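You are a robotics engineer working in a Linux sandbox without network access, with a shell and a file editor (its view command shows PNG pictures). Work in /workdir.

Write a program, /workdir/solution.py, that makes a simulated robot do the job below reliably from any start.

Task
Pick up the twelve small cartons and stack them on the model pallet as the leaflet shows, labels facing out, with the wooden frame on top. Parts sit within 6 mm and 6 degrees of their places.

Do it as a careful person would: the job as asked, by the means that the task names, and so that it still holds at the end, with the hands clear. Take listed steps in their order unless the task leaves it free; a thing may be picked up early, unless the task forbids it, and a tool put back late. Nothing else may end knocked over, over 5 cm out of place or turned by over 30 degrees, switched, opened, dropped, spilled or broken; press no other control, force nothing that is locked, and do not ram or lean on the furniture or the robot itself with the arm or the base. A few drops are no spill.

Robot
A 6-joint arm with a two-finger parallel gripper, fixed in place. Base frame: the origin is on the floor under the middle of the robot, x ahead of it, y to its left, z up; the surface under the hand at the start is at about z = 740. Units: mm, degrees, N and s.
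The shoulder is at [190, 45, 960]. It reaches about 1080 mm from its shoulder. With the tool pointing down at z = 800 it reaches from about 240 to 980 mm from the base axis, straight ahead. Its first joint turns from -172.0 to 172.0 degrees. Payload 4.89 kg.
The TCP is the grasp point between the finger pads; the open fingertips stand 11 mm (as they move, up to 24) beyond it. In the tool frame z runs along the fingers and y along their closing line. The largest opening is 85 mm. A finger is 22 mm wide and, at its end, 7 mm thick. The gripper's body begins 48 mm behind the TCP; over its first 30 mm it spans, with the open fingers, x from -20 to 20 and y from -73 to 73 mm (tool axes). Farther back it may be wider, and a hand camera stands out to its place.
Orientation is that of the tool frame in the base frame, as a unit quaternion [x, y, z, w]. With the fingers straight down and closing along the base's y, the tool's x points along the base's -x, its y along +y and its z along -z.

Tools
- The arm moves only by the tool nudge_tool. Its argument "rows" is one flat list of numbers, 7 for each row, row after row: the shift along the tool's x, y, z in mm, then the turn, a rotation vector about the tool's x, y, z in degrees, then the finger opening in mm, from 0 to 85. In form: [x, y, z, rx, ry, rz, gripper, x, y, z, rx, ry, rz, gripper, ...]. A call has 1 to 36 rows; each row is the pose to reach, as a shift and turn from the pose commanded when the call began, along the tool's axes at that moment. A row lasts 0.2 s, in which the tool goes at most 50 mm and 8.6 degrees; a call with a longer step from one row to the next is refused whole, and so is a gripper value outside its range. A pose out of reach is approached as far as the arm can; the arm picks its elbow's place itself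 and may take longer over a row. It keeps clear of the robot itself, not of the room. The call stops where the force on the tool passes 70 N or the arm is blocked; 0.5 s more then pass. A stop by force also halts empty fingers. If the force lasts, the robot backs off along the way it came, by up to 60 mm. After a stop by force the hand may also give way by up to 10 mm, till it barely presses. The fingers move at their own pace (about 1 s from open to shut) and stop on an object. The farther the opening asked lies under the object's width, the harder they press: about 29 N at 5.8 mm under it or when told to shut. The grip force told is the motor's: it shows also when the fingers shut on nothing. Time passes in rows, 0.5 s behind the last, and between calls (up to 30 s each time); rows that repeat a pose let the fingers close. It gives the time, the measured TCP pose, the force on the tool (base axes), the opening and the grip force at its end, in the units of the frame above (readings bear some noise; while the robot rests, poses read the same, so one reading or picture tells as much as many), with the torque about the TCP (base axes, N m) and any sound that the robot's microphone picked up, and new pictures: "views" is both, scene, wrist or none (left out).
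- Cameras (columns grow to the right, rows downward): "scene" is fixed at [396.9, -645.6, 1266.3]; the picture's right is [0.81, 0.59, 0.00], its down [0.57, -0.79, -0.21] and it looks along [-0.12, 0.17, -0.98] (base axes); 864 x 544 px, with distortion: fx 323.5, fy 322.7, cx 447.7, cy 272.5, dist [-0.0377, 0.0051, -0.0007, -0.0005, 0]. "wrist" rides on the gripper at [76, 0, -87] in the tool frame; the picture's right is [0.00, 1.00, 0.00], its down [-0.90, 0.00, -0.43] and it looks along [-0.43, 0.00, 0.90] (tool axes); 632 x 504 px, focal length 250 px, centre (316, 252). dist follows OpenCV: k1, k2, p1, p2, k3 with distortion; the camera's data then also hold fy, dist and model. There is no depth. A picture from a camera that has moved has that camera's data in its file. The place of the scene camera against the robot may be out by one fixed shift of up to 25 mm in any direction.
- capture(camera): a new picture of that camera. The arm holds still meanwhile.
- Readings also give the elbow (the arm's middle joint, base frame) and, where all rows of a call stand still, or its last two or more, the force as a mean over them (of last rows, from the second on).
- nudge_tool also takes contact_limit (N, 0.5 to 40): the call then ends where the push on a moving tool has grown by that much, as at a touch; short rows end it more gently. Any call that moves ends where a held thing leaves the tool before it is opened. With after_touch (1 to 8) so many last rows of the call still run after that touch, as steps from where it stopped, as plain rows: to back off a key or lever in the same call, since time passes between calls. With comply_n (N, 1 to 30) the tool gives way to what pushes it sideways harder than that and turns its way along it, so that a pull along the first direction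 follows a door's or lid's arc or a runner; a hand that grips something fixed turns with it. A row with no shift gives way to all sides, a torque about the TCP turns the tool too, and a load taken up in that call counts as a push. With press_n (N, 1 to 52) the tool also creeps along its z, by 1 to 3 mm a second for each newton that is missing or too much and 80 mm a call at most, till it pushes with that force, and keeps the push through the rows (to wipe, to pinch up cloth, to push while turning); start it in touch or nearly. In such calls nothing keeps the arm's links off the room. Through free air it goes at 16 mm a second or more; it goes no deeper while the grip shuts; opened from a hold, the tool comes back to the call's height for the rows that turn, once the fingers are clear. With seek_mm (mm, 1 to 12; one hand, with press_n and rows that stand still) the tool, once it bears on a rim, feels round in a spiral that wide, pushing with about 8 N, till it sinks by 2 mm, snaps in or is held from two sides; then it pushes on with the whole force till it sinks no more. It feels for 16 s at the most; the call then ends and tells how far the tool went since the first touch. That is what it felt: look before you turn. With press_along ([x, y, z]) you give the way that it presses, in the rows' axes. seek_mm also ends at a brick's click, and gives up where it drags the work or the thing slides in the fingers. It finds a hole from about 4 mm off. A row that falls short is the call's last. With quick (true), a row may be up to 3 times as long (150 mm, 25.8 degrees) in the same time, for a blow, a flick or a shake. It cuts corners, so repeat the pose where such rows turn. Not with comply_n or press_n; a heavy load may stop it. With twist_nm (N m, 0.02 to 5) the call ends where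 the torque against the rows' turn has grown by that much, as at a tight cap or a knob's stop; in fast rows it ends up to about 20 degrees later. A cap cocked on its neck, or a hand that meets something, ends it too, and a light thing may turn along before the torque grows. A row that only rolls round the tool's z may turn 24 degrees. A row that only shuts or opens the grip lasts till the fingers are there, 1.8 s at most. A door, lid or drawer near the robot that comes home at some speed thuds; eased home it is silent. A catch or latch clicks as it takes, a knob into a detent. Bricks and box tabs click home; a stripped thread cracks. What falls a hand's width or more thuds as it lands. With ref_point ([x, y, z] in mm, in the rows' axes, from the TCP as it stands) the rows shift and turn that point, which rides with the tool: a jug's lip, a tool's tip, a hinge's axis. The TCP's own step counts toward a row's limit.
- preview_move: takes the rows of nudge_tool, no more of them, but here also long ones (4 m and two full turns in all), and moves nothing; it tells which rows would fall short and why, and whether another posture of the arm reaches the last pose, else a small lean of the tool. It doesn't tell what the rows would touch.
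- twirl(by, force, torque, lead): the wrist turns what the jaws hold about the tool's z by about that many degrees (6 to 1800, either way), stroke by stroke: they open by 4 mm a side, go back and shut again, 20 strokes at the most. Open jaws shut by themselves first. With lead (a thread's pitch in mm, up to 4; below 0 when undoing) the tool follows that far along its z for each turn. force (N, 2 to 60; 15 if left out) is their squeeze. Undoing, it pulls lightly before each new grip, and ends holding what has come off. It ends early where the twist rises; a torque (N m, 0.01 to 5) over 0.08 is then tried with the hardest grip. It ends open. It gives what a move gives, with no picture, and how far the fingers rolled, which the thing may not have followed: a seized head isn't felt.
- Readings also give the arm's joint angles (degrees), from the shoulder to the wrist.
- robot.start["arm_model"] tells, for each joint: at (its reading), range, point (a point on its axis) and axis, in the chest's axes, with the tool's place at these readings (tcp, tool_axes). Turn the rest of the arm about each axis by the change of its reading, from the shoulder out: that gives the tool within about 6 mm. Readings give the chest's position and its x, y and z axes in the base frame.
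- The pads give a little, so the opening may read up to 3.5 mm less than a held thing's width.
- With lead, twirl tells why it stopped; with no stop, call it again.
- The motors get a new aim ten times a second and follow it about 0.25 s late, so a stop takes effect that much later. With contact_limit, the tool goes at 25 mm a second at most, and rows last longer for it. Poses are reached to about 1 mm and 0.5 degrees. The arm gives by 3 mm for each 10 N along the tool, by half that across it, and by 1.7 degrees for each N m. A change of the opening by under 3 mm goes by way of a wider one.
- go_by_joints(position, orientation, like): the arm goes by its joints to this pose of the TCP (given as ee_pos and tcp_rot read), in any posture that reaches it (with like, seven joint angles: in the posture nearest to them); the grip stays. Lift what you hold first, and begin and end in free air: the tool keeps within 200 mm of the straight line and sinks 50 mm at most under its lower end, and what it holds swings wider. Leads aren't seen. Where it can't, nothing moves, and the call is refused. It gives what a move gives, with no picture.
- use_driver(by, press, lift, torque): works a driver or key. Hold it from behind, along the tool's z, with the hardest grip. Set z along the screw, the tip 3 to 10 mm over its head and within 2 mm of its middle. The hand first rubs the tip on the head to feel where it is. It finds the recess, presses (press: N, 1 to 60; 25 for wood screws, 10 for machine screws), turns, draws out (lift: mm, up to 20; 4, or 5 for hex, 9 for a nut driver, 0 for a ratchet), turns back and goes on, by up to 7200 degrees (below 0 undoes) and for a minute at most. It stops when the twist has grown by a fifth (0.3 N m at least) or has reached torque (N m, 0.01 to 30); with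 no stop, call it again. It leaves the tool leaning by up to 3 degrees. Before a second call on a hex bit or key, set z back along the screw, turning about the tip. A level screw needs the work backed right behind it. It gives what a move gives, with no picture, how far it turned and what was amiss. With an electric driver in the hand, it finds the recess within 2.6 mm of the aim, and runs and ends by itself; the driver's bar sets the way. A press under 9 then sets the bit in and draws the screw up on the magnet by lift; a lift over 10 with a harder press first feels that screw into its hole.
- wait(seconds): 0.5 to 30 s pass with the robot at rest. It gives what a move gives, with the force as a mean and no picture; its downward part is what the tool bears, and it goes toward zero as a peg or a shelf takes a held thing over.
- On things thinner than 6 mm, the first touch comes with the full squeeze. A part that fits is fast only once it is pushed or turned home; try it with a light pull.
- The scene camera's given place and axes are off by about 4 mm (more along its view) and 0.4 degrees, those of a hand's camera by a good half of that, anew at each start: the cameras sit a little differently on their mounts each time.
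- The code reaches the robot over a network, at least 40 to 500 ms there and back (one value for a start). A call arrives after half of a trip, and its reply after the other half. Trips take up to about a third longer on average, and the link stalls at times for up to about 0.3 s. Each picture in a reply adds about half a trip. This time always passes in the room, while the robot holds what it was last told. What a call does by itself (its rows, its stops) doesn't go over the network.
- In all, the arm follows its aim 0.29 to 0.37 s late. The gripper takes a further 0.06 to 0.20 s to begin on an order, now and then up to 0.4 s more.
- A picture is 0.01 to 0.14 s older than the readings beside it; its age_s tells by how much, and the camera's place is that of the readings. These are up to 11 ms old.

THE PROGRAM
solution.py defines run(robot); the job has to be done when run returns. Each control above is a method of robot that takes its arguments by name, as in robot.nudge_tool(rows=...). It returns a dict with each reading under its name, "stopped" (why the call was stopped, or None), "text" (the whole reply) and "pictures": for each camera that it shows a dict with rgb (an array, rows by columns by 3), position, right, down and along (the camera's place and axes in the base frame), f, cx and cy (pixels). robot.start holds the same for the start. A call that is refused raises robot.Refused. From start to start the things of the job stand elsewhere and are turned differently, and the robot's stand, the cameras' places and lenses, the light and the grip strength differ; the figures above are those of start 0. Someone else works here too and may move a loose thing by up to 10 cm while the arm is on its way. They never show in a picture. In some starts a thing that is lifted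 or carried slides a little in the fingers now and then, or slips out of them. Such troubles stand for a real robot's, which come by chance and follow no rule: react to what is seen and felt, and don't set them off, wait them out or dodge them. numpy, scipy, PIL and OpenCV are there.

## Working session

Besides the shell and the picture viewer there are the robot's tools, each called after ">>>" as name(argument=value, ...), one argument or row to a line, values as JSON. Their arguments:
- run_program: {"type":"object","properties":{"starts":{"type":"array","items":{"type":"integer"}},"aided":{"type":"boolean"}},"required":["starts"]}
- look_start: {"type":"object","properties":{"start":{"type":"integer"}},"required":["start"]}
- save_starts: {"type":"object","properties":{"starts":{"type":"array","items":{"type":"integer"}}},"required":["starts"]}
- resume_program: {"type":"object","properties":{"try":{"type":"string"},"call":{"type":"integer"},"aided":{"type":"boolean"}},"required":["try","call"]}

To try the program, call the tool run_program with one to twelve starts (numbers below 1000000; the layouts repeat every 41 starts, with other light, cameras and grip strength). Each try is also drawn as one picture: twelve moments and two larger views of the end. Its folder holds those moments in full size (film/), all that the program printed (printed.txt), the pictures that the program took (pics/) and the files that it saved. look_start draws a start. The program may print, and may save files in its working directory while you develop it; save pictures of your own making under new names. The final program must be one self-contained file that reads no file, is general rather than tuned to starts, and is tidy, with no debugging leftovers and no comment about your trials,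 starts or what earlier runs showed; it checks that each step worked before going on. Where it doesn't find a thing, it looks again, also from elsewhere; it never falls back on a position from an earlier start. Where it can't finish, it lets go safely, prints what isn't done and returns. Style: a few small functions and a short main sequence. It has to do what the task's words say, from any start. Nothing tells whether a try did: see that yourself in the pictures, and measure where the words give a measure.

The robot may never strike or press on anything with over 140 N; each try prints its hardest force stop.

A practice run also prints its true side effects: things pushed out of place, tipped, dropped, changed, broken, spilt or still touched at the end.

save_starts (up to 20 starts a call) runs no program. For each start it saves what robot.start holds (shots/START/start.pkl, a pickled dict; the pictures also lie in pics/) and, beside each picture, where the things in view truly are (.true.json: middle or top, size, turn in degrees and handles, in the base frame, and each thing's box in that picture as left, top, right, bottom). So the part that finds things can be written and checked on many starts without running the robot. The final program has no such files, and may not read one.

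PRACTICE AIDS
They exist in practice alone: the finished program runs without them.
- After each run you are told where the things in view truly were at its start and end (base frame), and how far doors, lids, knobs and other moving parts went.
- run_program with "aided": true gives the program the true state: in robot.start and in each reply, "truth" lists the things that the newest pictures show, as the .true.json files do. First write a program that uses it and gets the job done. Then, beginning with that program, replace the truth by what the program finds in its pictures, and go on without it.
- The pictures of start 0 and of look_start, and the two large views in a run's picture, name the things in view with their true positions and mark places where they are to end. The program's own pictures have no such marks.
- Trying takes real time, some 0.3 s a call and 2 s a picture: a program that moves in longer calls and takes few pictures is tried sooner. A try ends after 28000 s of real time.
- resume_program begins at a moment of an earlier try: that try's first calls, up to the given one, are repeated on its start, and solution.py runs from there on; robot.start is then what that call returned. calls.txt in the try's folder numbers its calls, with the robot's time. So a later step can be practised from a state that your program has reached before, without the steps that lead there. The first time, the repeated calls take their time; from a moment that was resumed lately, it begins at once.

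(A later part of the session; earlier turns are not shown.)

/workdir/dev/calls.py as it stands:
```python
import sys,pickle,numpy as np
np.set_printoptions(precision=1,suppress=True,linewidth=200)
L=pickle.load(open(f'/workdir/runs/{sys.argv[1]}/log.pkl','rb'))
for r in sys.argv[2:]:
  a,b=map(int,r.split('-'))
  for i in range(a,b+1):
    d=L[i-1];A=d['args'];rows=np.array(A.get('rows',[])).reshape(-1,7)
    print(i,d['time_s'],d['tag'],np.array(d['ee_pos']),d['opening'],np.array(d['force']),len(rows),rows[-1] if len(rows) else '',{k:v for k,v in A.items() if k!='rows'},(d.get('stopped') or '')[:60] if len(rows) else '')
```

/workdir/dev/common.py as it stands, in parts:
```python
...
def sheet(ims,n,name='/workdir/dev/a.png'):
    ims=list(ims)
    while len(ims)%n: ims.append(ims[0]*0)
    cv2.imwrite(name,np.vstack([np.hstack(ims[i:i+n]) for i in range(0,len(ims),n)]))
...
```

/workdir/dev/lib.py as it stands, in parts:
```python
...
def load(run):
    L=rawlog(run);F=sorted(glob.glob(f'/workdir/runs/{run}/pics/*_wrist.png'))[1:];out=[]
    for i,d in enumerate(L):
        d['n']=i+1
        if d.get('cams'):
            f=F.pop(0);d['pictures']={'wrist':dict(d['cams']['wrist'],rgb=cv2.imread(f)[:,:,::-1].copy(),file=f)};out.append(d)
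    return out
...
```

>>> run_program(
  starts=[1,5,7,10,11,12],
  aided=true,
)

```text
start 1: the program ran to its end; ended at 604 s after 278 calls; force stops 0; side effects: none; picture: runs/014_start1/film.png
truly, at the start (base frame, mm): small carton middle [369.0, -372.0, 761.0], turned -90.0 degrees; small carton middle [261.0, -519.0, 761.0], turned -56.0 degrees; small carton middle [381.0, -613.0, 761.0], turned -161.0 degrees; small carton middle [580.0, -663.0, 761.0], turned -132.0 degrees; small carton middle [174.0, -593.0, 761.0], turned -118.0 degrees; small carton middle [209.0, -692.0, 761.0], turned 42.0 degrees; small carton middle [283.0, -789.0, 761.0], turned 177.0 degrees; small carton middle [425.0, -824.0, 761.0], turned -138.0 degrees; small carton middle [454.0, -274.0, 761.0], turned -122.0 degrees; small carton middle [720.0, -486.0, 761.0], turned 78.0 degrees; small carton middle [590.0, -266.0, 761.0], turned -153.0 degrees; small carton middle [853.0, -337.0, 761.0], turned -121.0 degrees; top frame middle [779.0, -143.0, 748.0], turned -98.0 degrees; model pallet middle [534.0, -463.0, 755.0], turned -135.0 degrees
truly, at the end (base frame, mm): small carton middle [589.0, -444.0, 872.0], turned 135.0 degrees; small carton middle [480.0, -445.0, 830.0], turned -135.0 degrees; small carton middle [551.0, -520.0, 788.0], turned 45.0 degrees; small carton middle [550.0, -409.0, 830.0], turned 135.0 degrees; small carton middle [517.0, -410.0, 872.0], turned -135.0 degrees; small carton middle [551.0, -519.0, 872.0], turned 45.0 degrees; small carton middle [479.0, -481.0, 872.0], turned -45.0 degrees; small carton middle [517.0, -408.0, 788.0], turned -135.0 degrees; small carton middle [479.0, -481.0, 788.0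], turned -45.0 degrees; small carton middle [587.0, -446.0, 788.0], turned 135.0 degrees; small carton middle [514.0, -518.0, 830.0], turned -45.0 degrees; top frame middle [534.0, -463.0, 901.0], turned -135.0 degrees; model pallet middle [534.0, -463.0, 755.0], turned -135.0 degrees; leaflet middle [814.0, -671.0, 873.0], turned -139.0 degrees
CAL 19 [ 534.7 -463.6  765.7] 44.91 mount [-0.65, -0.55, 2.52, -0.12, 0.46, -0.08] err [ 0.7 -0.6 -1.3] -0.1 tilt 0/0 [12, 1, 1]
FAULT 41 1 r 75
RUMMAGE 51 3 17s (array([ 445. , -392.1,  765.8]), [0.01, 0.36, 0.93], 'err [ 1.  -0.1 -3.2] -0.2 tilt 22/21')
PUSH 80 194.7 carton [ 449.9 -389.3  819.2  134.4    0. ] 85 [-74.  -51.2  -0. ] err [ 1.  -0.7 -3.2] -0.5 tilt 22/21
FAULT 149 7 r 133
FAULT 209 10 r 113
PUSH 221 487.0 carton [ 412.4 -419.3  807.2  130.   -20. ] 85 [-34.3  36.4   0. ] err [-0.  -0.4 -3.3] -0.8 tilt 3/0
PUSH 243 532.1 carton [ 470.6 -585.7  804.9   34.6    0. ] 85 [-33.5 -37.1   0. ] err [-0.4 -1.2 -3.3] -0.7 tilt 2/0
The twelve cartons and the frame are stacked.
END 278 603.5 real 729 cpu 95

start 5: the program ran to its end; ended at 745 s after 317 calls; force stops 0; side effects: none; picture: runs/014_start5/film.png
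truly, at the start (base frame, mm): small carton middle [157.0, -532.0, 761.0], turned -93.0 degrees; small carton middle [286.0, -389.0, 761.0], turned -68.0 degrees; small carton middle [249.0, -607.0, 761.0], turned -162.0 degrees; small carton middle [361.0, -691.0, 761.0], turned -133.0 degrees; small carton middle [17.0, -687.0, 761.0], turned 67.0 degrees; small carton middle [120.0, -718.0, 761.0], turned 46.0 degrees; small carton middle [178.0, -802.0, 761.0], turned -149.0 degrees; small carton middle [335.0, -884.0, 761.0], turned -15.0 degrees; small carton middle [437.0, -247.0, 761.0], turned 42.0 degrees; small carton middle [517.0, -325.0, 761.0], turned -118.0 degrees; small carton middle [685.0, -432.0, 761.0], turned -145.0 degrees; small carton middle [618.0, -540.0, 761.0], turned -144.0 degrees; top frame middle [641.0, -170.0, 748.0], turned 27.0 degrees; model pallet middle [428.0, -499.0, 755.0], turned -135.0 degrees
truly, at the end (base frame, mm): small carton middle [374.0, -518.0, 872.0], turned -45.0 degrees; small carton middle [373.0, -517.0, 788.0], turned -45.0 degrees; small carton middle [483.0, -517.0, 830.0], turned 45.0 degrees; small carton middle [446.0, -552.0, 788.0], turned 45.0 degrees; small carton middle [446.0, -552.0, 872.0], turned 45.0 degrees; small carton middle [410.0, -554.0, 830.0], turned -45.0 degrees; small carton middle [410.0, -444.0, 872.0], turned -135.0 degrees; small carton middle [482.0, -481.0, 872.0], turned 135.0 degrees; small carton middle [446.0, -444.0, 830.0], turned 135.0 degrees; small carton middle [481.0, -480.0, 788.0], turned 135.0 degrees; small carton middle [373.0, -481.0, 830.0], turned -135.0 degrees; small carton middle [410.0, -444.0, 788.0], turned -135.0 degrees; top frame middle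 [427.0, -498.0, 901.0], turned 45.0 degrees; model pallet middle [428.0, -499.0, 755.0], turned -135.0 degrees; leaflet middle [715.0, -681.0, 873.0], turned -129.0 degrees
CAL 19 [ 428.4 -498.7  765.1] 45.03 mount [-2.1, -0.31, 4.75, 0.06, 0.21, 0.11] err [ 0.4  0.3 -1.9] 0.0 tilt 0/0 [12, 1, 1]
Trying anew: the fingers met something on their way down
FAULT 121 5 r 127
RUMMAGE 131 3 13s (array([ 463.9, -353.2,  787.1]), [0.68, 0.01, 0.74], 'err [ 0.9 -0.2 -1.9] -0.3 tilt 43/43')
Trying anew: the thing in the hand does not show as it should
RUMMAGE 150 3 11s (array([ 445.6, -437.6,  827.6]), [-0.0, 0.02, 1.0], 'err [ 0.6 -0.6 -2.4] 0.3 tilt 0/1')
FAULT 185 7 r 58
RUMMAGE 195 3 14s (array([ 303. , -563.7,  790.1]), [0.99, 0.1, -0.13], 'err [ 3.   3.3 -0.9] -144.6 tilt 94/97')
Trying anew: the fingers did not close on the carton
RUMMAGE 249 3 9s (array([ 305.7, -565.9,  789.8]), [-1.0, -0.04, -0.03], 'err [ 0.7  0.1 -2.2] 0.5 tilt 92/92')
The twelve cartons and the frame are stacked.
END 317 745.0 real 858 cpu 117

start 7: the program crashed; ended at 1503 s after 447 calls; force stops 0; side effects: none; picture: runs/014_start7/film.png
truly, at the start (base frame, mm): small carton middle [207.0, -410.0, 761.0], turned 50.0 degrees; small carton middle [230.0, -506.0, 761.0], turned -125.0 degrees; small carton middle [298.0, -574.0, 761.0], turned 29.0 degrees; small carton middle [336.0, -726.0, 761.0], turned 136.0 degrees; small carton middle [74.0, -529.0, 761.0], turned -123.0 degrees; small carton middle [142.0, -608.0, 761.0], turned 56.0 degrees; small carton middle [207.0, -736.0, 761.0], turned -139.0 degrees; small carton middle [520.0, -572.0, 761.0], turned -156.0 degrees; small carton middle [435.0, -196.0, 761.0], turned -43.0 degrees; small carton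 middle [586.0, -326.0, 761.0], turned 56.0 degrees; small carton middle [707.0, -183.0, 761.0], turned 131.0 degrees; small carton middle [745.0, -360.0, 761.0], turned -134.0 degrees; top frame middle [609.0, -66.0, 748.0], turned -145.0 degrees; model pallet middle [428.0, -428.0, 755.0], turned -135.0 degrees
truly, at the end (base frame, mm): small carton middle [483.0, -444.0, 830.0], turned 45.0 degrees; small carton middle [444.0, -482.0, 788.0], turned 45.0 degrees; small carton middle [483.0, -409.0, 788.0], turned 135.0 degrees; small carton middle [341.0, -546.0, 767.0], turned -171.0 degrees; small carton middle [74.0, -529.0, 761.0], turned -123.0 degrees; small carton middle [325.0, -491.0, 790.0], turned -34.0 degrees; small carton middle [207.0, -736.0, 761.0], turned -139.0 degrees; small carton middle [374.0, -446.0, 788.0], turned -45.0 degrees; small carton middle [447.0, -374.0, 830.0], turned 135.0 degrees; small carton middle [411.0, -373.0, 788.0], turned -135.0 degrees; small carton middle [707.0, -183.0, 761.0], turned 131.0 degrees; small carton middle [372.0, -409.0, 830.0], turned -133.0 degrees; top frame middle [609.0, -66.0, 748.0], turned -145.0 degrees; model pallet middle [428.0, -428.0, 755.0], turned -135.0 degrees
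[ 326.7 -487.1  866.4  118.4  -40. ] 85 [-41.2  28.3  -0. ] err [0.2 1.  0.9] 0.2 tilt 38/37
Trying anew: the fingertips missed the carton
RUMMAGE 386 3 8s
RUMMAGE 394 3 3s
RUMMAGE 401 3 5s
RUMMAGE 406 2 6s
RUMMAGE 413 3 12s (array([ 325.6, -491.4,  788.3]), [0.48, -0.37, 0.8], 'err [ 0.6 -0.4 -1.7] 0.3 tilt 38/37')
RUMMAGE 413 3 8s
RUMMAGE 420 3 8s
RUMMAGE 427 3 11s
RUMMAGE 434 3 4s (array([ 341.3, -547.1,  764.5]), [-0.03, -1.0, 0.0], 'err [ 0.3 -1.1 -2.5] 0.0 tilt 91/90')
PUSH 436 1469.0 carton [ 330.5 -494.9  862.4  118.4    0. ] 85 [-41.   28.6  -0. ] err [ 0.6 -0.4 -1.7] 0.3 tilt 38/37
Trying anew: the arm fell short
END 447 1502.9 real 1774 cpu 561
Traceback (most recent call last):
  File "solution.py", line 1146, in run
    try: _run(_Proxy(robot))
         ~~~~^^^^^^^^^^^^^^^
  File "solution.py", line 1037, in run
    stack(cell)
    ~~~~~^^^^^^
  File "solution.py", line 1009, in stack
    take_stock(cell)
    ~~~~~~~~~~^^^^^^
  File "solution.py", line 998, in take_stock
    search(cell)
    ~~~~~~^^^^^^
  File "solution.py", line 735, in search
    views = views_around(cell, middle, [(0, 0, 0, 210), (-90, -10, 0, 210), (90, -10, 0, 210)])
  File "solution.py", line 708, in views_around
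    views.append(cell.glance(aimed(at + pull * (SHOULDER - at) * [1, 1, 0], yaw, pitch) for pull in (0, 0.1, 0.2, 0.3)))
                 ~~~~~~~~~~~^^^^^^^^^^^^^^^^^^^^^^^^^^^^^^^^^^^^^^^^^^^^^^^^^^^^^^^^^^^^^^^^^^^^^^^^^^^^^^^^^^^^^^^^^^^
  File "solution.py", line 683, in glance
    self.arm.move(*self.route(pose))
    ~~~~~~~~~~~~~^^^^^^^^^^^^^^^^^^^
  File "solution.py", line 490, in move
    if self.send([[*p.at, *Rotation.from_matrix(p.axes).as_rotvec(degrees=True)] for p in part], **options):
       ~~~~~~~~~^^^^^^^^^^^^^^^^^^^^^^^^^^^^^^^^^^^^^^^^^^^^^^^^^^^^^^^^^^^^^^^^^^^^^^^^^^^^^^^^^^^^^^^^^^^
  File "solution.py", line 477, in send
    self.reading = self.robot.nudge_tool(rows=[float(x) for row in rows for x in (*row, self.opening)], **options)
                   ~~~~~~~~~~~~~~~~~~~~~^^^^^^^^^^^^^^^^^^^^^^^^^^^^^^^^^^^^^^^^^^^^^^^^^^^^^^^^^^^^^^^^^^^^^^^^^^
  File "solution.py", line 1068, in call
    if d['time_s'] > _CAP: raise RuntimeError('time cap')
                           ^^^^^^^^^^^^^^^^^^^^^^^^^^^^^^
RuntimeError: time cap

start 10: the program ran to its end; ended at 1440 s after 534 calls; force stops 0; side effects: none; picture: runs/014_start10/film.png
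truly, at the start (base frame, mm): small carton middle [131.0, -551.0, 761.0], turned -47.0 degrees; small carton middle [245.0, -537.0, 761.0], turned 104.0 degrees; small carton middle [331.0, -649.0, 761.0], turned 49.0 degrees; small carton middle [416.0, -756.0, 761.0], turned -176.0 degrees; small carton middle [14.0, -665.0, 761.0], turned 67.0 degrees; small carton middle [127.0, -727.0, 761.0], turned 31.0 degrees; small carton middle [169.0, -846.0, 761.0], turned 142.0 degrees; small carton middle [285.0, -831.0, 761.0], turned 122.0 degrees; small carton middle [482.0, -253.0, 761.0], turned -127.0 degrees; small carton middle [341.0, -350.0, 761.0], turned 34.0 degrees; small carton middle [607.0, -389.0, 761.0], turned -170.0 degrees; small carton middle [736.0, -281.0, 761.0], turned 30.0 degrees; top frame middle [674.0, -107.0, 748.0], turned -175.0 degrees; model pallet middle [428.0, -499.0, 755.0], turned -135.0 degrees
truly, at the end (base frame, mm): small carton middle [373.0, -480.0, 830.0], turned -134.0 degrees; small carton middle [483.0, -481.0, 788.0], turned 135.0 degrees; small carton middle [407.0, -443.0, 788.0], turned -135.0 degrees; small carton middle [483.0, -517.0, 830.0], turned 46.0 degrees; small carton middle [374.0, -517.0, 872.0], turned -45.0 degrees; small carton middle [446.0, -552.0, 872.0], turned 45.0 degrees; small carton middle [411.0, -553.0, 830.0], turned -45.0 degrees; small carton middle [481.0, -480.0, 872.0], turned 135.0 degrees; small carton middle [446.0, -552.0, 788.0], turned 45.0 degrees; small carton middle [372.0, -516.0, 788.0], turned -45.0 degrees; small carton middle [410.0, -445.0, 872.0], turned -134.0 degrees; small carton middle [445.0, -444.0, 830.0], turned 134.0 degrees; top frame middle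 [428.0, -499.0, 901.0], turned -135.0 degrees; model pallet middle [427.0, -499.0, 755.0], turned -135.0 degrees; leaflet middle [702.0, -724.0, 873.0], turned -135.0 degrees
CAL 17 [ 427.5 -497.5  764.9] 45.07 mount [-1.43, -0.68, -2.58, 0.12, -0.15, 0.02] err [-0.5  1.5 -2.1] 0.1 tilt 0/0 [12, 1, 1]
FAULT 123 5 r 117
RUMMAGE 133 3 14s (array([ 274.3, -488. ,  767.2]), [0.01, 0.36, 0.93], 'err [-0.7  1.  -1.8] 0.5 tilt 21/21')
Trying anew: the fingers did not close on the carton
RUMMAGE 147 3 13s (array([ 272.2, -486.5,  766.6]), [0.01, 0.33, 0.94], 'err [-0.8  0.5 -1.4] 0.4 tilt 20/19')
FAULT 176 6 r 124
FAULT 209 7 r 60
RUMMAGE 220 3 16s
RUMMAGE 227 3 9s
PUSH 286 726.0 carton [ 575.4 -458.9  804.2  183.5    0. ] 85 [-20.5  45.6   0. ] err [ 0.9  1.6 -4.1] 0.0 tilt 4/0
RUMMAGE 300 3 13s
RUMMAGE 307 3 15s
PUSH 351 925.6 carton [ 378.8 -649.5  804.2  205.8    0. ] 85 [-46.4  18.6   0. ] err [ 0.3  0.7 -2.1] -0.1 tilt 0/0
RUMMAGE 365 3 9s
RUMMAGE 372 3 9s
RUMMAGE 421 3 6s
RUMMAGE 429 3 0s
RUMMAGE 432 1 4s
RUMMAGE 439 3 2s
RUMMAGE 446 3 8s
RUMMAGE 453 3 17s
RUMMAGE 460 3 0s
RUMMAGE 467 3 11s (array([ 234.7, -546.6,  759. ]), [0.0, -0.05, -1.0], 'err [-1.3  1.4 -2. ] 179.9 tilt 180/177')
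Trying anew: the thing in the hand does not show as it should
RUMMAGE 486 3 7s (array([ 329.1, -651. ,  788.6]), [1.0, 0.0, 0.0], 'err [ 0.1  1.  -1.4] -176.6 tilt 90/90')
The twelve cartons and the frame are stacked.
END 534 1440.4 real 1620 cpu 281

start 11: the program crashed; ended at 1503 s after 520 calls; force stops 0; side effects: none; picture: runs/014_start11/film.png
truly, at the start (base frame, mm): small carton middle [297.0, -504.0, 761.0], turned 77.0 degrees; small carton middle [531.0, -833.0, 761.0], turned -102.0 degrees; small carton middle [382.0, -591.0, 761.0], turned 167.0 degrees; small carton middle [496.0, -691.0, 761.0], turned -139.0 degrees; small carton middle [163.0, -590.0, 761.0], turned -112.0 degrees; small carton middle [212.0, -671.0, 761.0], turned 50.0 degrees; small carton middle [319.0, -725.0, 761.0], turned -170.0 degrees; small carton middle [266.0, -854.0, 761.0], turned 111.0 degrees; small carton middle [579.0, -185.0, 761.0], turned 79.0 degrees; small carton middle [671.0, -237.0, 761.0], turned 56.0 degrees; small carton middle [730.0, -377.0, 761.0], turned 45.0 degrees; small carton middle [474.0, -277.0, 761.0], turned -140.0 degrees; top frame middle [905.0, -185.0, 748.0], turned 123.0 degrees; model pallet middle [534.0, -463.0, 755.0], turned -135.0 degrees
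truly, at the end (base frame, mm): small carton middle [438.0, -288.0, 761.0], turned -69.0 degrees; small carton middle [531.0, -833.0, 761.0], turned -102.0 degrees; small carton middle [480.0, -482.0, 788.0], turned -45.0 degrees; small carton middle [553.0, -520.0, 788.0], turned 44.0 degrees; small carton middle [163.0, -590.0, 761.0], turned -112.0 degrees; small carton middle [212.0, -671.0, 761.0], turned 50.0 degrees; small carton middle [319.0, -725.0, 761.0], turned -170.0 degrees; small carton middle [266.0, -854.0, 761.0], turned 111.0 degrees; small carton middle [516.0, -409.0, 788.0], turned -135.0 degrees; small carton middle [315.0, -598.0, 761.0], turned 39.0 degrees; small carton middle [637.0, -474.0, 788.0], turned 130.0 degrees; small carton middle [420.0, -535.0, 765.0], turned -49.0 degrees; top frame middle [905.0, -185.0, 748.0], turned 123.0 degrees; leaflet middle [807.0, -644.0, 873.0], turned -125.0 degrees; model pallet middle [535.0, -463.0, 755.0], turned -135.0 degrees
 3 11s (array([ 421.2, -533.8,  762.6]), [-0.02, 1.0, -0.06], 'err [ 1.2  1.2 -2.4] -0.3 tilt 90/93')
RUMMAGE 171 3 13s
RUMMAGE 183 3 22s
RUMMAGE 195 3 15s
RUMMAGE 207 3 11s
RUMMAGE 219 3 12s
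RUMMAGE 231 3 12s
RUMMAGE 243 3 13s
RUMMAGE 255 3 16s
RUMMAGE 267 3 15s
RUMMAGE 279 3 14s
RUMMAGE 334 3 11s (array([ 605.5, -463.5,  785.9]), [0.0, 0.01, 1.0], 'err [ 0.5  0.5 -2.1] -0.1 tilt 0/0')
RUMMAGE 334 3 10s
RUMMAGE 341 3 13s
RUMMAGE 391 3 15s (array([ 487.6, -456.6,  786.7]), [0.01, 0.05, 1.0], 'err [ 1.6 -0.6 -1.3] -0.2 tilt 0/3')
RUMMAGE 391 3 12s
Trying anew: the hand met something on its way
RUMMAGE 453 3 15s (array([ 574.5, -404.4,  807.2]), [-0.45, 0.18, 0.87], 'err [ 0.5 -0.4 -1.8] -0.1 tilt 29/29')
RUMMAGE 453 3 15s
RUMMAGE 502 3 12s (array([ 637.7, -473.9,  785.6]), [-0.0, 0.0, 1.0], 'err [ 0.7  0.1 -2.4] -0.4 tilt 0/0')
RUMMAGE 502 3 9s
END 520 1503.0 real 1738 cpu 441
Traceback (most recent call last):
  File "solution.py", line 1146, in run
    try: _run(_Proxy(robot))
         ~~~~^^^^^^^^^^^^^^^
  File "solution.py", line 1037, in run
    stack(cell)
    ~~~~~^^^^^^
  File "solution.py", line 1009, in stack
    take_stock(cell)
    ~~~~~~~~~~^^^^^^
  File "solution.py", line 998, in take_stock
    search(cell)
    ~~~~~~^^^^^^
  File "solution.py", line 739, in search
    survey(cell)
    ~~~~~~^^^^^^
  File "solution.py", line 699, in survey
    cell.glance([aimed(at, angle + 180)])
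    ~~~~~~~~~~~^^^^^^^^^^^^^^^^^^^^^^^^^^
  File "solution.py", line 683, in glance
    self.arm.move(*self.route(pose))
    ~~~~~~~~~~~~~^^^^^^^^^^^^^^^^^^^
  File "solution.py", line 490, in move
    if self.send([[*p.at, *Rotation.from_matrix(p.axes).as_rotvec(degrees=True)] for p in part], **options):
       ~~~~~~~~~^^^^^^^^^^^^^^^^^^^^^^^^^^^^^^^^^^^^^^^^^^^^^^^^^^^^^^^^^^^^^^^^^^^^^^^^^^^^^^^^^^^^^^^^^^^
  File "solution.py", line 477, in send
    self.reading = self.robot.nudge_tool(rows=[float(x) for row in rows for x in (*row, self.opening)], **options)
                   ~~~~~~~~~~~~~~~~~~~~~^^^^^^^^^^^^^^^^^^^^^^^^^^^^^^^^^^^^^^^^^^^^^^^^^^^^^^^^^^^^^^^^^^^^^^^^^^
  File "solution.py", line 1068, in call
    if d['time_s'] > _CAP: raise RuntimeError('time cap')
                           ^^^^^^^^^^^^^^^^^^^^^^^^^^^^^^
RuntimeError: time cap

start 12: the program ran to its end; ended at 1347 s after 497 calls; force stops 0; side effects: none; picture: runs/014_start12/film.png
truly, at the start (base frame, mm): small carton middle [352.0, -352.0, 761.0], turned -117.0 degrees; small carton middle [156.0, -649.0, 761.0], turned -131.0 degrees; small carton middle [386.0, -648.0, 761.0], turned 58.0 degrees; small carton middle [579.0, -574.0, 761.0], turned -110.0 degrees; small carton middle [229.0, -527.0, 761.0], turned 133.0 degrees; small carton middle [435.0, -730.0, 761.0], turned 36.0 degrees; small carton middle [206.0, -723.0, 761.0], turned -118.0 degrees; small carton middle [374.0, -893.0, 761.0], turned -136.0 degrees; small carton middle [504.0, -257.0, 761.0], turned -151.0 degrees; small carton middle [561.0, -133.0, 761.0], turned 35.0 degrees; small carton middle [666.0, -274.0, 761.0], turned 143.0 degrees; small carton middle [718.0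, -414.0, 761.0], turned 108.0 degrees; top frame middle [799.0, -140.0, 748.0], turned -123.0 degrees; model pallet middle [463.0, -463.0, 755.0], turned -135.0 degrees
truly, at the end (base frame, mm): small carton middle [409.0, -481.0, 788.0], turned -45.0 degrees; small carton middle [545.0, -383.0, 771.0], turned -48.0 degrees; small carton middle [518.0, -445.0, 788.0], turned 135.0 degrees; small carton middle [446.0, -409.0, 788.0], turned -135.0 degrees; small carton middle [482.0, -517.0, 788.0], turned 45.0 degrees; small carton middle [407.0, -447.0, 830.0], turned -135.0 degrees; small carton middle [447.0, -407.0, 872.0], turned -136.0 degrees; small carton middle [518.0, -445.0, 872.0], turned 134.0 degrees; small carton middle [518.0, -483.0, 830.0], turned 46.0 degrees; small carton middle [469.0, -293.0, 765.0], turned -13.0 degrees; small carton middle [445.0, -519.0, 830.0], turned -45.0 degrees; small carton middle [480.0, -409.0, 830.0], turned 135.0 degrees; top frame middle [799.0, -140.0, 748.0], turned -123.0 degrees; model pallet middle [463.0, -463.0, 755.0], turned -135.0 degrees; leaflet middle [652.0, -735.0, 873.0], turned -138.0 degrees
CAL 17 [ 462.4 -463.1  765.1] 44.95 mount [-1.01, -1.02, 1.05, 0.39, -0.2, -0.26] err [-0.6 -0.1 -1.9] -0.1 tilt 0/0 [12, 1, 1]
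FAULT 53 2 r 112
FAULT 85 3 r 122
FAULT 187 8 r 79
RUMMAGE 198 3 13s (array([ 468.3, -297.2,  764.4]), [-0.02, -1.0, -0.03], 'err [-0.7 -0.2 -0.6] -0.1 tilt 90/92')
RUMMAGE 275 3 12s
PUSH 306 699.5 carton [ 376.3 -900.4  806.7  109.3  -20. ] 85 [-18.5  46.5   0. ] err [-0.6  0.1 -1.9] -0.4 tilt 0/0
RUMMAGE 333 3 14s
RUMMAGE 369 3 5s
RUMMAGE 376 3 10s (array([ 468.5, -295.5,  765.9]), [0.03, -0.99, -0.11], 'err [-0.5 -2.5  0.9] -1.2 tilt 90/96')
RUMMAGE 376 3 7s
RUMMAGE 383 3 10s (array([ 524.4, -371.2,  780.3]), [0.7, -0.0, -0.72], 'err [-4.6  4.8  6.3] -1.9 tilt 103/136')
RUMMAGE 390 3 5s
RUMMAGE 397 3 10s
RUMMAGE 404 3 11s (array([ 468.2, -293.7,  764.4]), [-0.01, -1.0, -0.03], 'err [-0.8 -0.7 -0.6] -0.4 tilt 90/91')
RUMMAGE 404 3 11s
RUMMAGE 411 3 4s
RUMMAGE 418 3 5s
RUMMAGE 425 3 7s
RUMMAGE 432 3 6s (array([ 388.8, -495. ,  878.6]), [0.19, -0.13, -0.97], 'err [-18.2 -48.   48.6] 90.5 tilt 0/167')
Trying anew: the fingers did not close on the carton
RUMMAGE 446 3 12s
Trying anew: the fingers met something on their way down
RUMMAGE 488 3 10s
RUMMAGE 495 3 11s (array([ 555.7, -401.9,  797.3]), [-0.95, 0.08, -0.31], 'err [ 10.7 -18.9  26.3] 71.4 tilt 115/108')
Not stacked: 2 cartons and the frame, because nothing that is left can be found and taken.
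END 497 1346.9 real 1569 cpu 340
```

```bash
cd /workdir; cat > dev/log.sh <<'E'
#!/bin/bash
# log.sh run from-pattern lines
awk "/$2/{f=1} f" /workdir/runs/$1/debug.txt | sed 's/the commanded pose is now the measured one//; s/the held thing left the tool;//; s/  */ /g; s/array//; s/carton/c/g' | grep -v "^Trying anew: \(fault\|stopped\)" | cut -c1-170 | head -${3:-40}
E
chmod +x dev/log.sh; dev/log.sh 014_start11 FAULT 45; echo; dev/log.sh 014_start12 "FAULT 187" 50
```

```text
FAULT 84 3 r 101
RUMMAGE 94 3 11s (([ 547.1, -599.7, 776.8]), [0.38, 0.0, 0.92], 'err [ 1.1 0.3 -2.2] 0.4 tilt 23/22')
PICK 96 207.3 c [ 543.2 -586.3 796.4 106.5 22. ] 68 [-20. -0. 13.1] err [ 1. 0.6 -2.2] 0.4 tilt 23/22
 held 102 [ 0.3 -0.1 0.5] 0.4 err [ 0.2 0.8 -2. ] 1.3 tilt 0/1
 put 107 True seen off [1.7 0.3 0. ] 1.0 grain 0.9 place err [-0.5 0.2 -2.4] 1.0 tilt 0/0
PICK 109 230.2 c [ 297.7 -503.9 771.6 76.7 0. ] 68 [ 0. 0. 13.] err [ 0.7 0.1 -2.4] -0.3 tilt 0/0
 # 114 241.6 put/put/visit [592.9, -483.6, 894.3] 39.9 [-0.8, 0.3, -1.2] ['stopped in row 10: ']
 look 119 LOST ?[ 479.3 -481.9 785.6] 
RUMMAGE 124 3 11s (([ 483.4, -490.7, 827.7]), [-0.01, -0.0, 1.0], 'err [ 1.4 0.3 -2.3] 0.3 tilt 0/0')
PICK 126 274.8 c [ 483.2 -491.1 840.7 237.1 0. ] 68 [ 0. 0. 13.] err [ 1.2 -0.1 -2.3] 0.1 tilt 0/0
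 held 132 [-0.6 -0.6 0.4] 0.7 err [ 0.8 0.3 -2.7] -1.0 tilt 1/1
 put 137 True seen off [-0.6 0.1 0. ] 0.4 grain 0.8 place err [ 1.7 0.4 -2.4] -0.0 tilt 0/0
PICK 139 296.6 c [ 671.9 -237.1 771.6 235.8 0. ] 68 [ 0. 0. 13.] err [ 0.9 -0.1 -2.4] -0.2 tilt 0/0
 held 146 [1.1 0.2 0.7] 1.0 err [ 0.3 0. -2.7] 0.3 tilt 0/1
 put 151 True seen off [-0.7 -0.1 0. ] 0.1 grain 0.8 place err [ 2. 0.8 -2.4] -0.0 tilt 0/0
PICK 153 323.8 c [ 576.6 -204.4 771.6 78.8 0. ] 68 [20. 0. 13.] err [ 1.5 0.2 -2.4] -0.2 tilt 0/0
 held 159 [-20.6 0. 39.8] 39.1 err [-2.4 2.3 -1.4] 0.4 tilt 68/39
 look 164 LOST ?[ 479.3 -445.4 827.6] ?[ 552.6 -408.1 827.6] 
 put 164 True seen off [0. 0. 0.] 0.0 grain inf place err [ 1.6 -0.1 15.6] -0.0 tilt 42/0
 look 166 MOVED [ 598.1 -491.4 827.6][ 9. -10.9 0. ]
RUMMAGE 171 3 11s (([ 421.2, -533.8, 762.6]), [-0.02, 1.0, -0.06], 'err [ 1.2 1.2 -2.4] -0.3 tilt 90/93')
RUMMAGE 171 3 13s
 look 174 LOST back[ 486.6 -445.4 827.6] 
 look 176 LOST ?[ 486.6 -445.4 827.6] 
RUMMAGE 183 3 22s
 look 186 LOST back[ 486.6 -445.4 827.6] 
 look 188 LOST ?[ 486.6 -445.4 827.6] 
RUMMAGE 195 3 15s
 look 198 LOST back[ 486.6 -445.4 827.6] 
 look 200 LOST ?[ 486.6 -445.4 827.6] 
RUMMAGE 207 3 11s
 look 210 LOST back[ 486.6 -445.4 827.6] 
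 look 212 LOST ?[ 486.6 -445.4 827.6] 
RUMMAGE 219 3 12s
 look 222 LOST back[ 486.6 -445.4 827.6] 
 look 224 LOST ?[ 486.6 -445.4 827.6] 
RUMMAGE 231 3 12s
 look 234 LOST back[ 486.6 -445.4 827.6] 
 look 236 LOST ?[ 486.6 -445.4 827.6] 
RUMMAGE 243 3 13s
 look 246 LOST back[ 486.6 -445.4 827.6] 
 look 248 LOST ?[ 486.6 -445.4 827.6] 
RUMMAGE 255 3 16s
 look 258 LOST back[ 486.6 -445.4 827.6] 
 look 260 LOST ?[ 486.6 -445.4 827.6] 

FAULT 187 8 r 79
RUMMAGE 198 3 13s (([ 468.3, -297.2, 764.4]), [-0.02, -1.0, -0.03], 'err [-0.7 -0.2 -0.6] -0.1 tilt 90/92')
PICK 200 440.4 c [ 493.1 -427.7 841.1 137.9 0. ] 68 [20. -0. 13.] err [-0.8 0.7 -1.9] -0.1 tilt 0/0
 held 206 [-0.3 -0.3 0.5] 0.5 err [-0.9 0. -2.5] -0.2 tilt 0/1
 put 211 True seen off [-0.4 -0.5 0. ] 0.2 grain 0.8 place err [-0.9 0.7 -1.9] -0.1 tilt 0/0
PICK 213 464.3 c [ 425.2 -428.7 841.1 225. 0. ] 68 [30. -0. 13.] err [-1.1 0.1 -1.9] -0.0 tilt 0/0
 held 219 [-0.9 0.8 0.7] 1.1 err [-0.4 1.4 -2.8] -0.0 tilt 0/1
 put 224 True seen off [-0.8 -1.8 0. ] 0.4 grain 0.8 place err [ 0.6 2.6 -1.9] -0.1 tilt 0/0
PICK 226 489.4 c [ 148.7 -656.7 772.1 228.5 0. ] 68 [-10. -0. 13.] err [-0.7 -0.2 -1.9] -0.5 tilt 0/0
 held 233 [-1.5 0.2 0.6] 1.4 err [-1.6 0.6 -2.8] 0.1 tilt 0/1
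 put 238 True seen off [ 1. -1.5 0. ] 0.1 grain 0.9 place err [-1.5 1.2 -1.9] -0.1 tilt 0/0
PICK 240 523.1 c [ 205.6 -722.6 772.1 61.4 0. ] 68 [ 0. 0. 13.] err [-0.4 0.4 -1.9] -0.6 tilt 0/0
 # 245 535.0 put/put/visit [441.9, -411.3, 949.6] 40.4 [-0.2, -0.4, -1.3] ['heard: thud', 'stopped in row 14: ']
 look 250 NEW c[ 329.5 -552.3 759.1] err [-1.5 -1.3 -3.9] 0.3 tilt 2/0 
PICK 257 559.2 c [ 330.3 -549.8 772.1 233.8 0. ] 68 [ 0. 0. 13.] err [-0.7 1.2 -3.9] 0.8 tilt 2/0
 held 263 [ 2.9 0.6 26.8] 0.2 err [-0.2 -0.1 -2. ] 0.2 tilt 2/0
 look 268 LOST ?[ 408.5 -482.3 870.1] 
 put 268 True seen off [1. 1.7 0. ] 0.5 grain 0.9 place err [-2.2 -1.3 -1.9] 0.9 tilt 0/0
RUMMAGE 275 3 12s
PUSH 306 699.5 c [ 376.3 -900.4 806.7 109.3 -20. ] 85 [-18.5 46.5 0. ] err [-0.6 0.1 -1.9] -0.4 tilt 0/0
 look 313 NEW c[ 355.7 -848.7 759.1] err [-0.3 0.3 -1.9] -0.1 tilt 0/0 
PICK 315 721.5 c [ 355.7 -848.7 772.1 222.9 0. ] 68 [ 0. 0. 13.] err [-0.3 0.3 -1.9] -0.1 tilt 0/0
 held 321 [ 0.4 -0.3 -0.3] 0.1 err [-1. 0.3 -1.5] 1.0 tilt 0/0
 look 326 LOST ?[ 408.5 -482.3 870.1] 
 put 326 True seen off [-0.1 0.7 0. ] 0.7 grain 0.9 place err [-0.7 -0.5 -1.9] 0.9 tilt 0/0
RUMMAGE 333 3 14s
 look 364 NEW frame[ 799.6 -140.4 746.1] err [ 0.6 -0.4 -1.9] 0.3 tilt 0/0 
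RUMMAGE 369 3 5s
 look 371 LOST ?[ 408.5 -482.3 870.1] 
RUMMAGE 376 3 10s (([ 468.5, -295.5, 765.9]), [0.03, -0.99, -0.11], 'err [-0.5 -2.5 0.9] -1.2 tilt 90/96')
RUMMAGE 376 3 7s
RUMMAGE 383 3 10s (([ 524.4, -371.2, 780.3]), [0.7, -0.0, -0.72], 'err [-4.6 4.8 6.3] -1.9 tilt 103/136')
 look 385 NEW frame[ 799.3 -140.6 746.1] err [ 0.3 -0.6 -1.9] 0.3 tilt 0/0 
RUMMAGE 390 3 5s
RUMMAGE 397 3 10s
RUMMAGE 404 3 11s (([ 468.2, -293.7, 764.4]), [-0.01, -1.0, -0.03], 'err [-0.8 -0.7 -0.6] -0.4 tilt 90/91')
RUMMAGE 404 3 11s
RUMMAGE 411 3 4s
RUMMAGE 418 3 5s
RUMMAGE 425 3 7s
RUMMAGE 432 3 6s (([ 388.8, -495. , 878.6]), [0.19, -0.13, -0.97], 'err [-18.2 -48. 48.6] 90.5 tilt 0/167')
PICK 434 1136.5 c [ 409.5 -515. 891.6 137. 45. ] 68 [11.2 0.5 29.6] err [-18.2 -48. 48.6] 90.5 tilt 0/167
Trying anew: the fingers did not close on the c
RUMMAGE 446 3 12s
PICK 477 1267.2 c [ 506.8 -301.8 773.3 167.4 45. ] 51 [21.4 0. 34. ] err [-0.5 -0.2 -0.6] 0.4 tilt 90/91
Trying anew: the fingers met something on their way down
RUMMAGE 488 3 10s
RUMMAGE 495 3 11s (([ 555.7, -401.9, 797.3]), [-0.95, 0.08, -0.31], 'err [ 10.7 -18.9 26.3] 71.4 tilt 115/108')
Not stacked: 2 cs and the frame, because nothing that is left can be found and taken.
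END 497 1346.9 real 1569 cpu 340
```

```bash
cd /workdir && python dev/calls.py 014_start11 156-164 | cut -c1-200; python dev/calls.py 014_start12 260-268 | cut -c1-200; python - <<'E'
import sys; sys.path.insert(0,'dev')
from lib import *
A={d['n']:d for d in load('014_start11')};B={d['n']:d for d in load('014_start12')}
sheet([d['pictures']['wrist']['rgb'][:420,60:560,::-1] for d in (A[153],A[159],A[164],B[257],B[263],B[268])],3)
E
```

```text
156 329.8 pick/grip [ 577.3 -204.2  771.7] 49.2 [-1.6  1.7  1.5] 1 [ 0.  0.  0.  0.  0.  0. 40.] {} 
157 331.1 pick/rise [ 578.  -206.1  846.1] 49.2 [ 1.1  0.  -0.9] 3 [  0.3   0.4 -75.    0.3   0.    0.   40. ] {} 
158 334.2 put/put/visit [ 567.1 -417.6  902.5] 49.2 [0.1 0.9 0.6] 11 [-208.1   30.2  -57.8    0.1   -0.2  -56.1   40. ] {} 
159 334.2 put/put/visit [ 567.1 -417.6  902.5] 49.2 [0.1 0.9 0.6] 0  {'camera': 'wrist'} 
160 338.8 put/put [ 575.5 -422.   880.2] 49.2 [-0.7  0.2 -1.1] 17 [-11.7   0.5  24.3  -0.4  39.4  -0.1  40. ] {'contact_limit': 3} 
161 343.0 put/put [ 573.5 -432.1  863.8] 49.2 [-0.7  0.6  0.2] 20 [-17.8  -6.6  11.2   0.1   0.    0.3  40. ] {'contact_limit': 2} stopped in row 18: the force on the tool changed by as much 
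162 344.9 put/put/grip [ 573.5 -432.2  863.9] 62.1 [-1.  -0.9  0.1] 1 [ 0.  0.  0.  0.  0.  0. 62.] {} 
163 346.4 put/put/rise [ 573.2 -433.3  942.8] 62.1 [-1.  -1.2 -0.9] 3 [ 51.1   0.1 -61.6   0.1  -0.    0.1  62. ] {} 
164 346.4 put/put [ 573.2 -433.3  942.8] 62.1 [-1.  -1.2 -0.9] 0  {'camera': 'wrist'} 
260 565.8 pick/grip [ 328.  -549.7  770.9] 49.4 [ 0.4  0.2 -0.1] 1 [ 0.  0.  0.  0.  0.  0. 40.] {} 
261 567.2 pick/rise [ 328.5 -549.8  845.6] 49.4 [ 0.5  0.1 -1.1] 3 [ -0.3  -0.5 -75.   -0.4   0.    0.   40. ] {} 
262 570.2 put/put/visit [ 444.3 -403.6  945.6] 49.4 [-0.6 -0.1 -1.9] 10 [-186.3   -6.3  -98.2    0.1   -0.2    8.8   40. ] {} 
263 570.2 put/put/visit [ 444.3 -403.6  945.6] 49.4 [-0.6 -0.1 -1.9] 0  {'camera': 'wrist'} 
264 574.4 put/put [ 444.8 -402.7  916.9] 49.4 [-0.2  0.  -1. ] 15 [-2.3 -0.3 27.9  0.1  0.   0.2 40. ] {'contact_limit': 3} 
265 577.1 put/put [ 447.7 -407.2  909.6] 49.4 [ 1.2 -1.5 -0.1] 16 [ 2.6 -4.6 17.2  0.1  0.   0.2 40. ] {'contact_limit': 2} stopped in row 10: the force on the tool changed by as much 
266 578.5 put/put/grip [ 447.9 -406.3  909.5] 62.9 [ 0.2 -0.3 -1. ] 1 [ 0.  0.  0.  0.  0.  0. 62.] {} 
267 580.0 put/put/rise [ 448.  -407.5  987.5] 62.9 [ 0.3 -0.1  0.4] 3 [ -0.7   0.1 -80.    0.   -0.   -0.   62. ] {} 
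268 580.0 put/put [ 448.  -407.5  987.5] 62.9 [ 0.3 -0.1  0.4] 0  {'camera': 'wrist'} 
```

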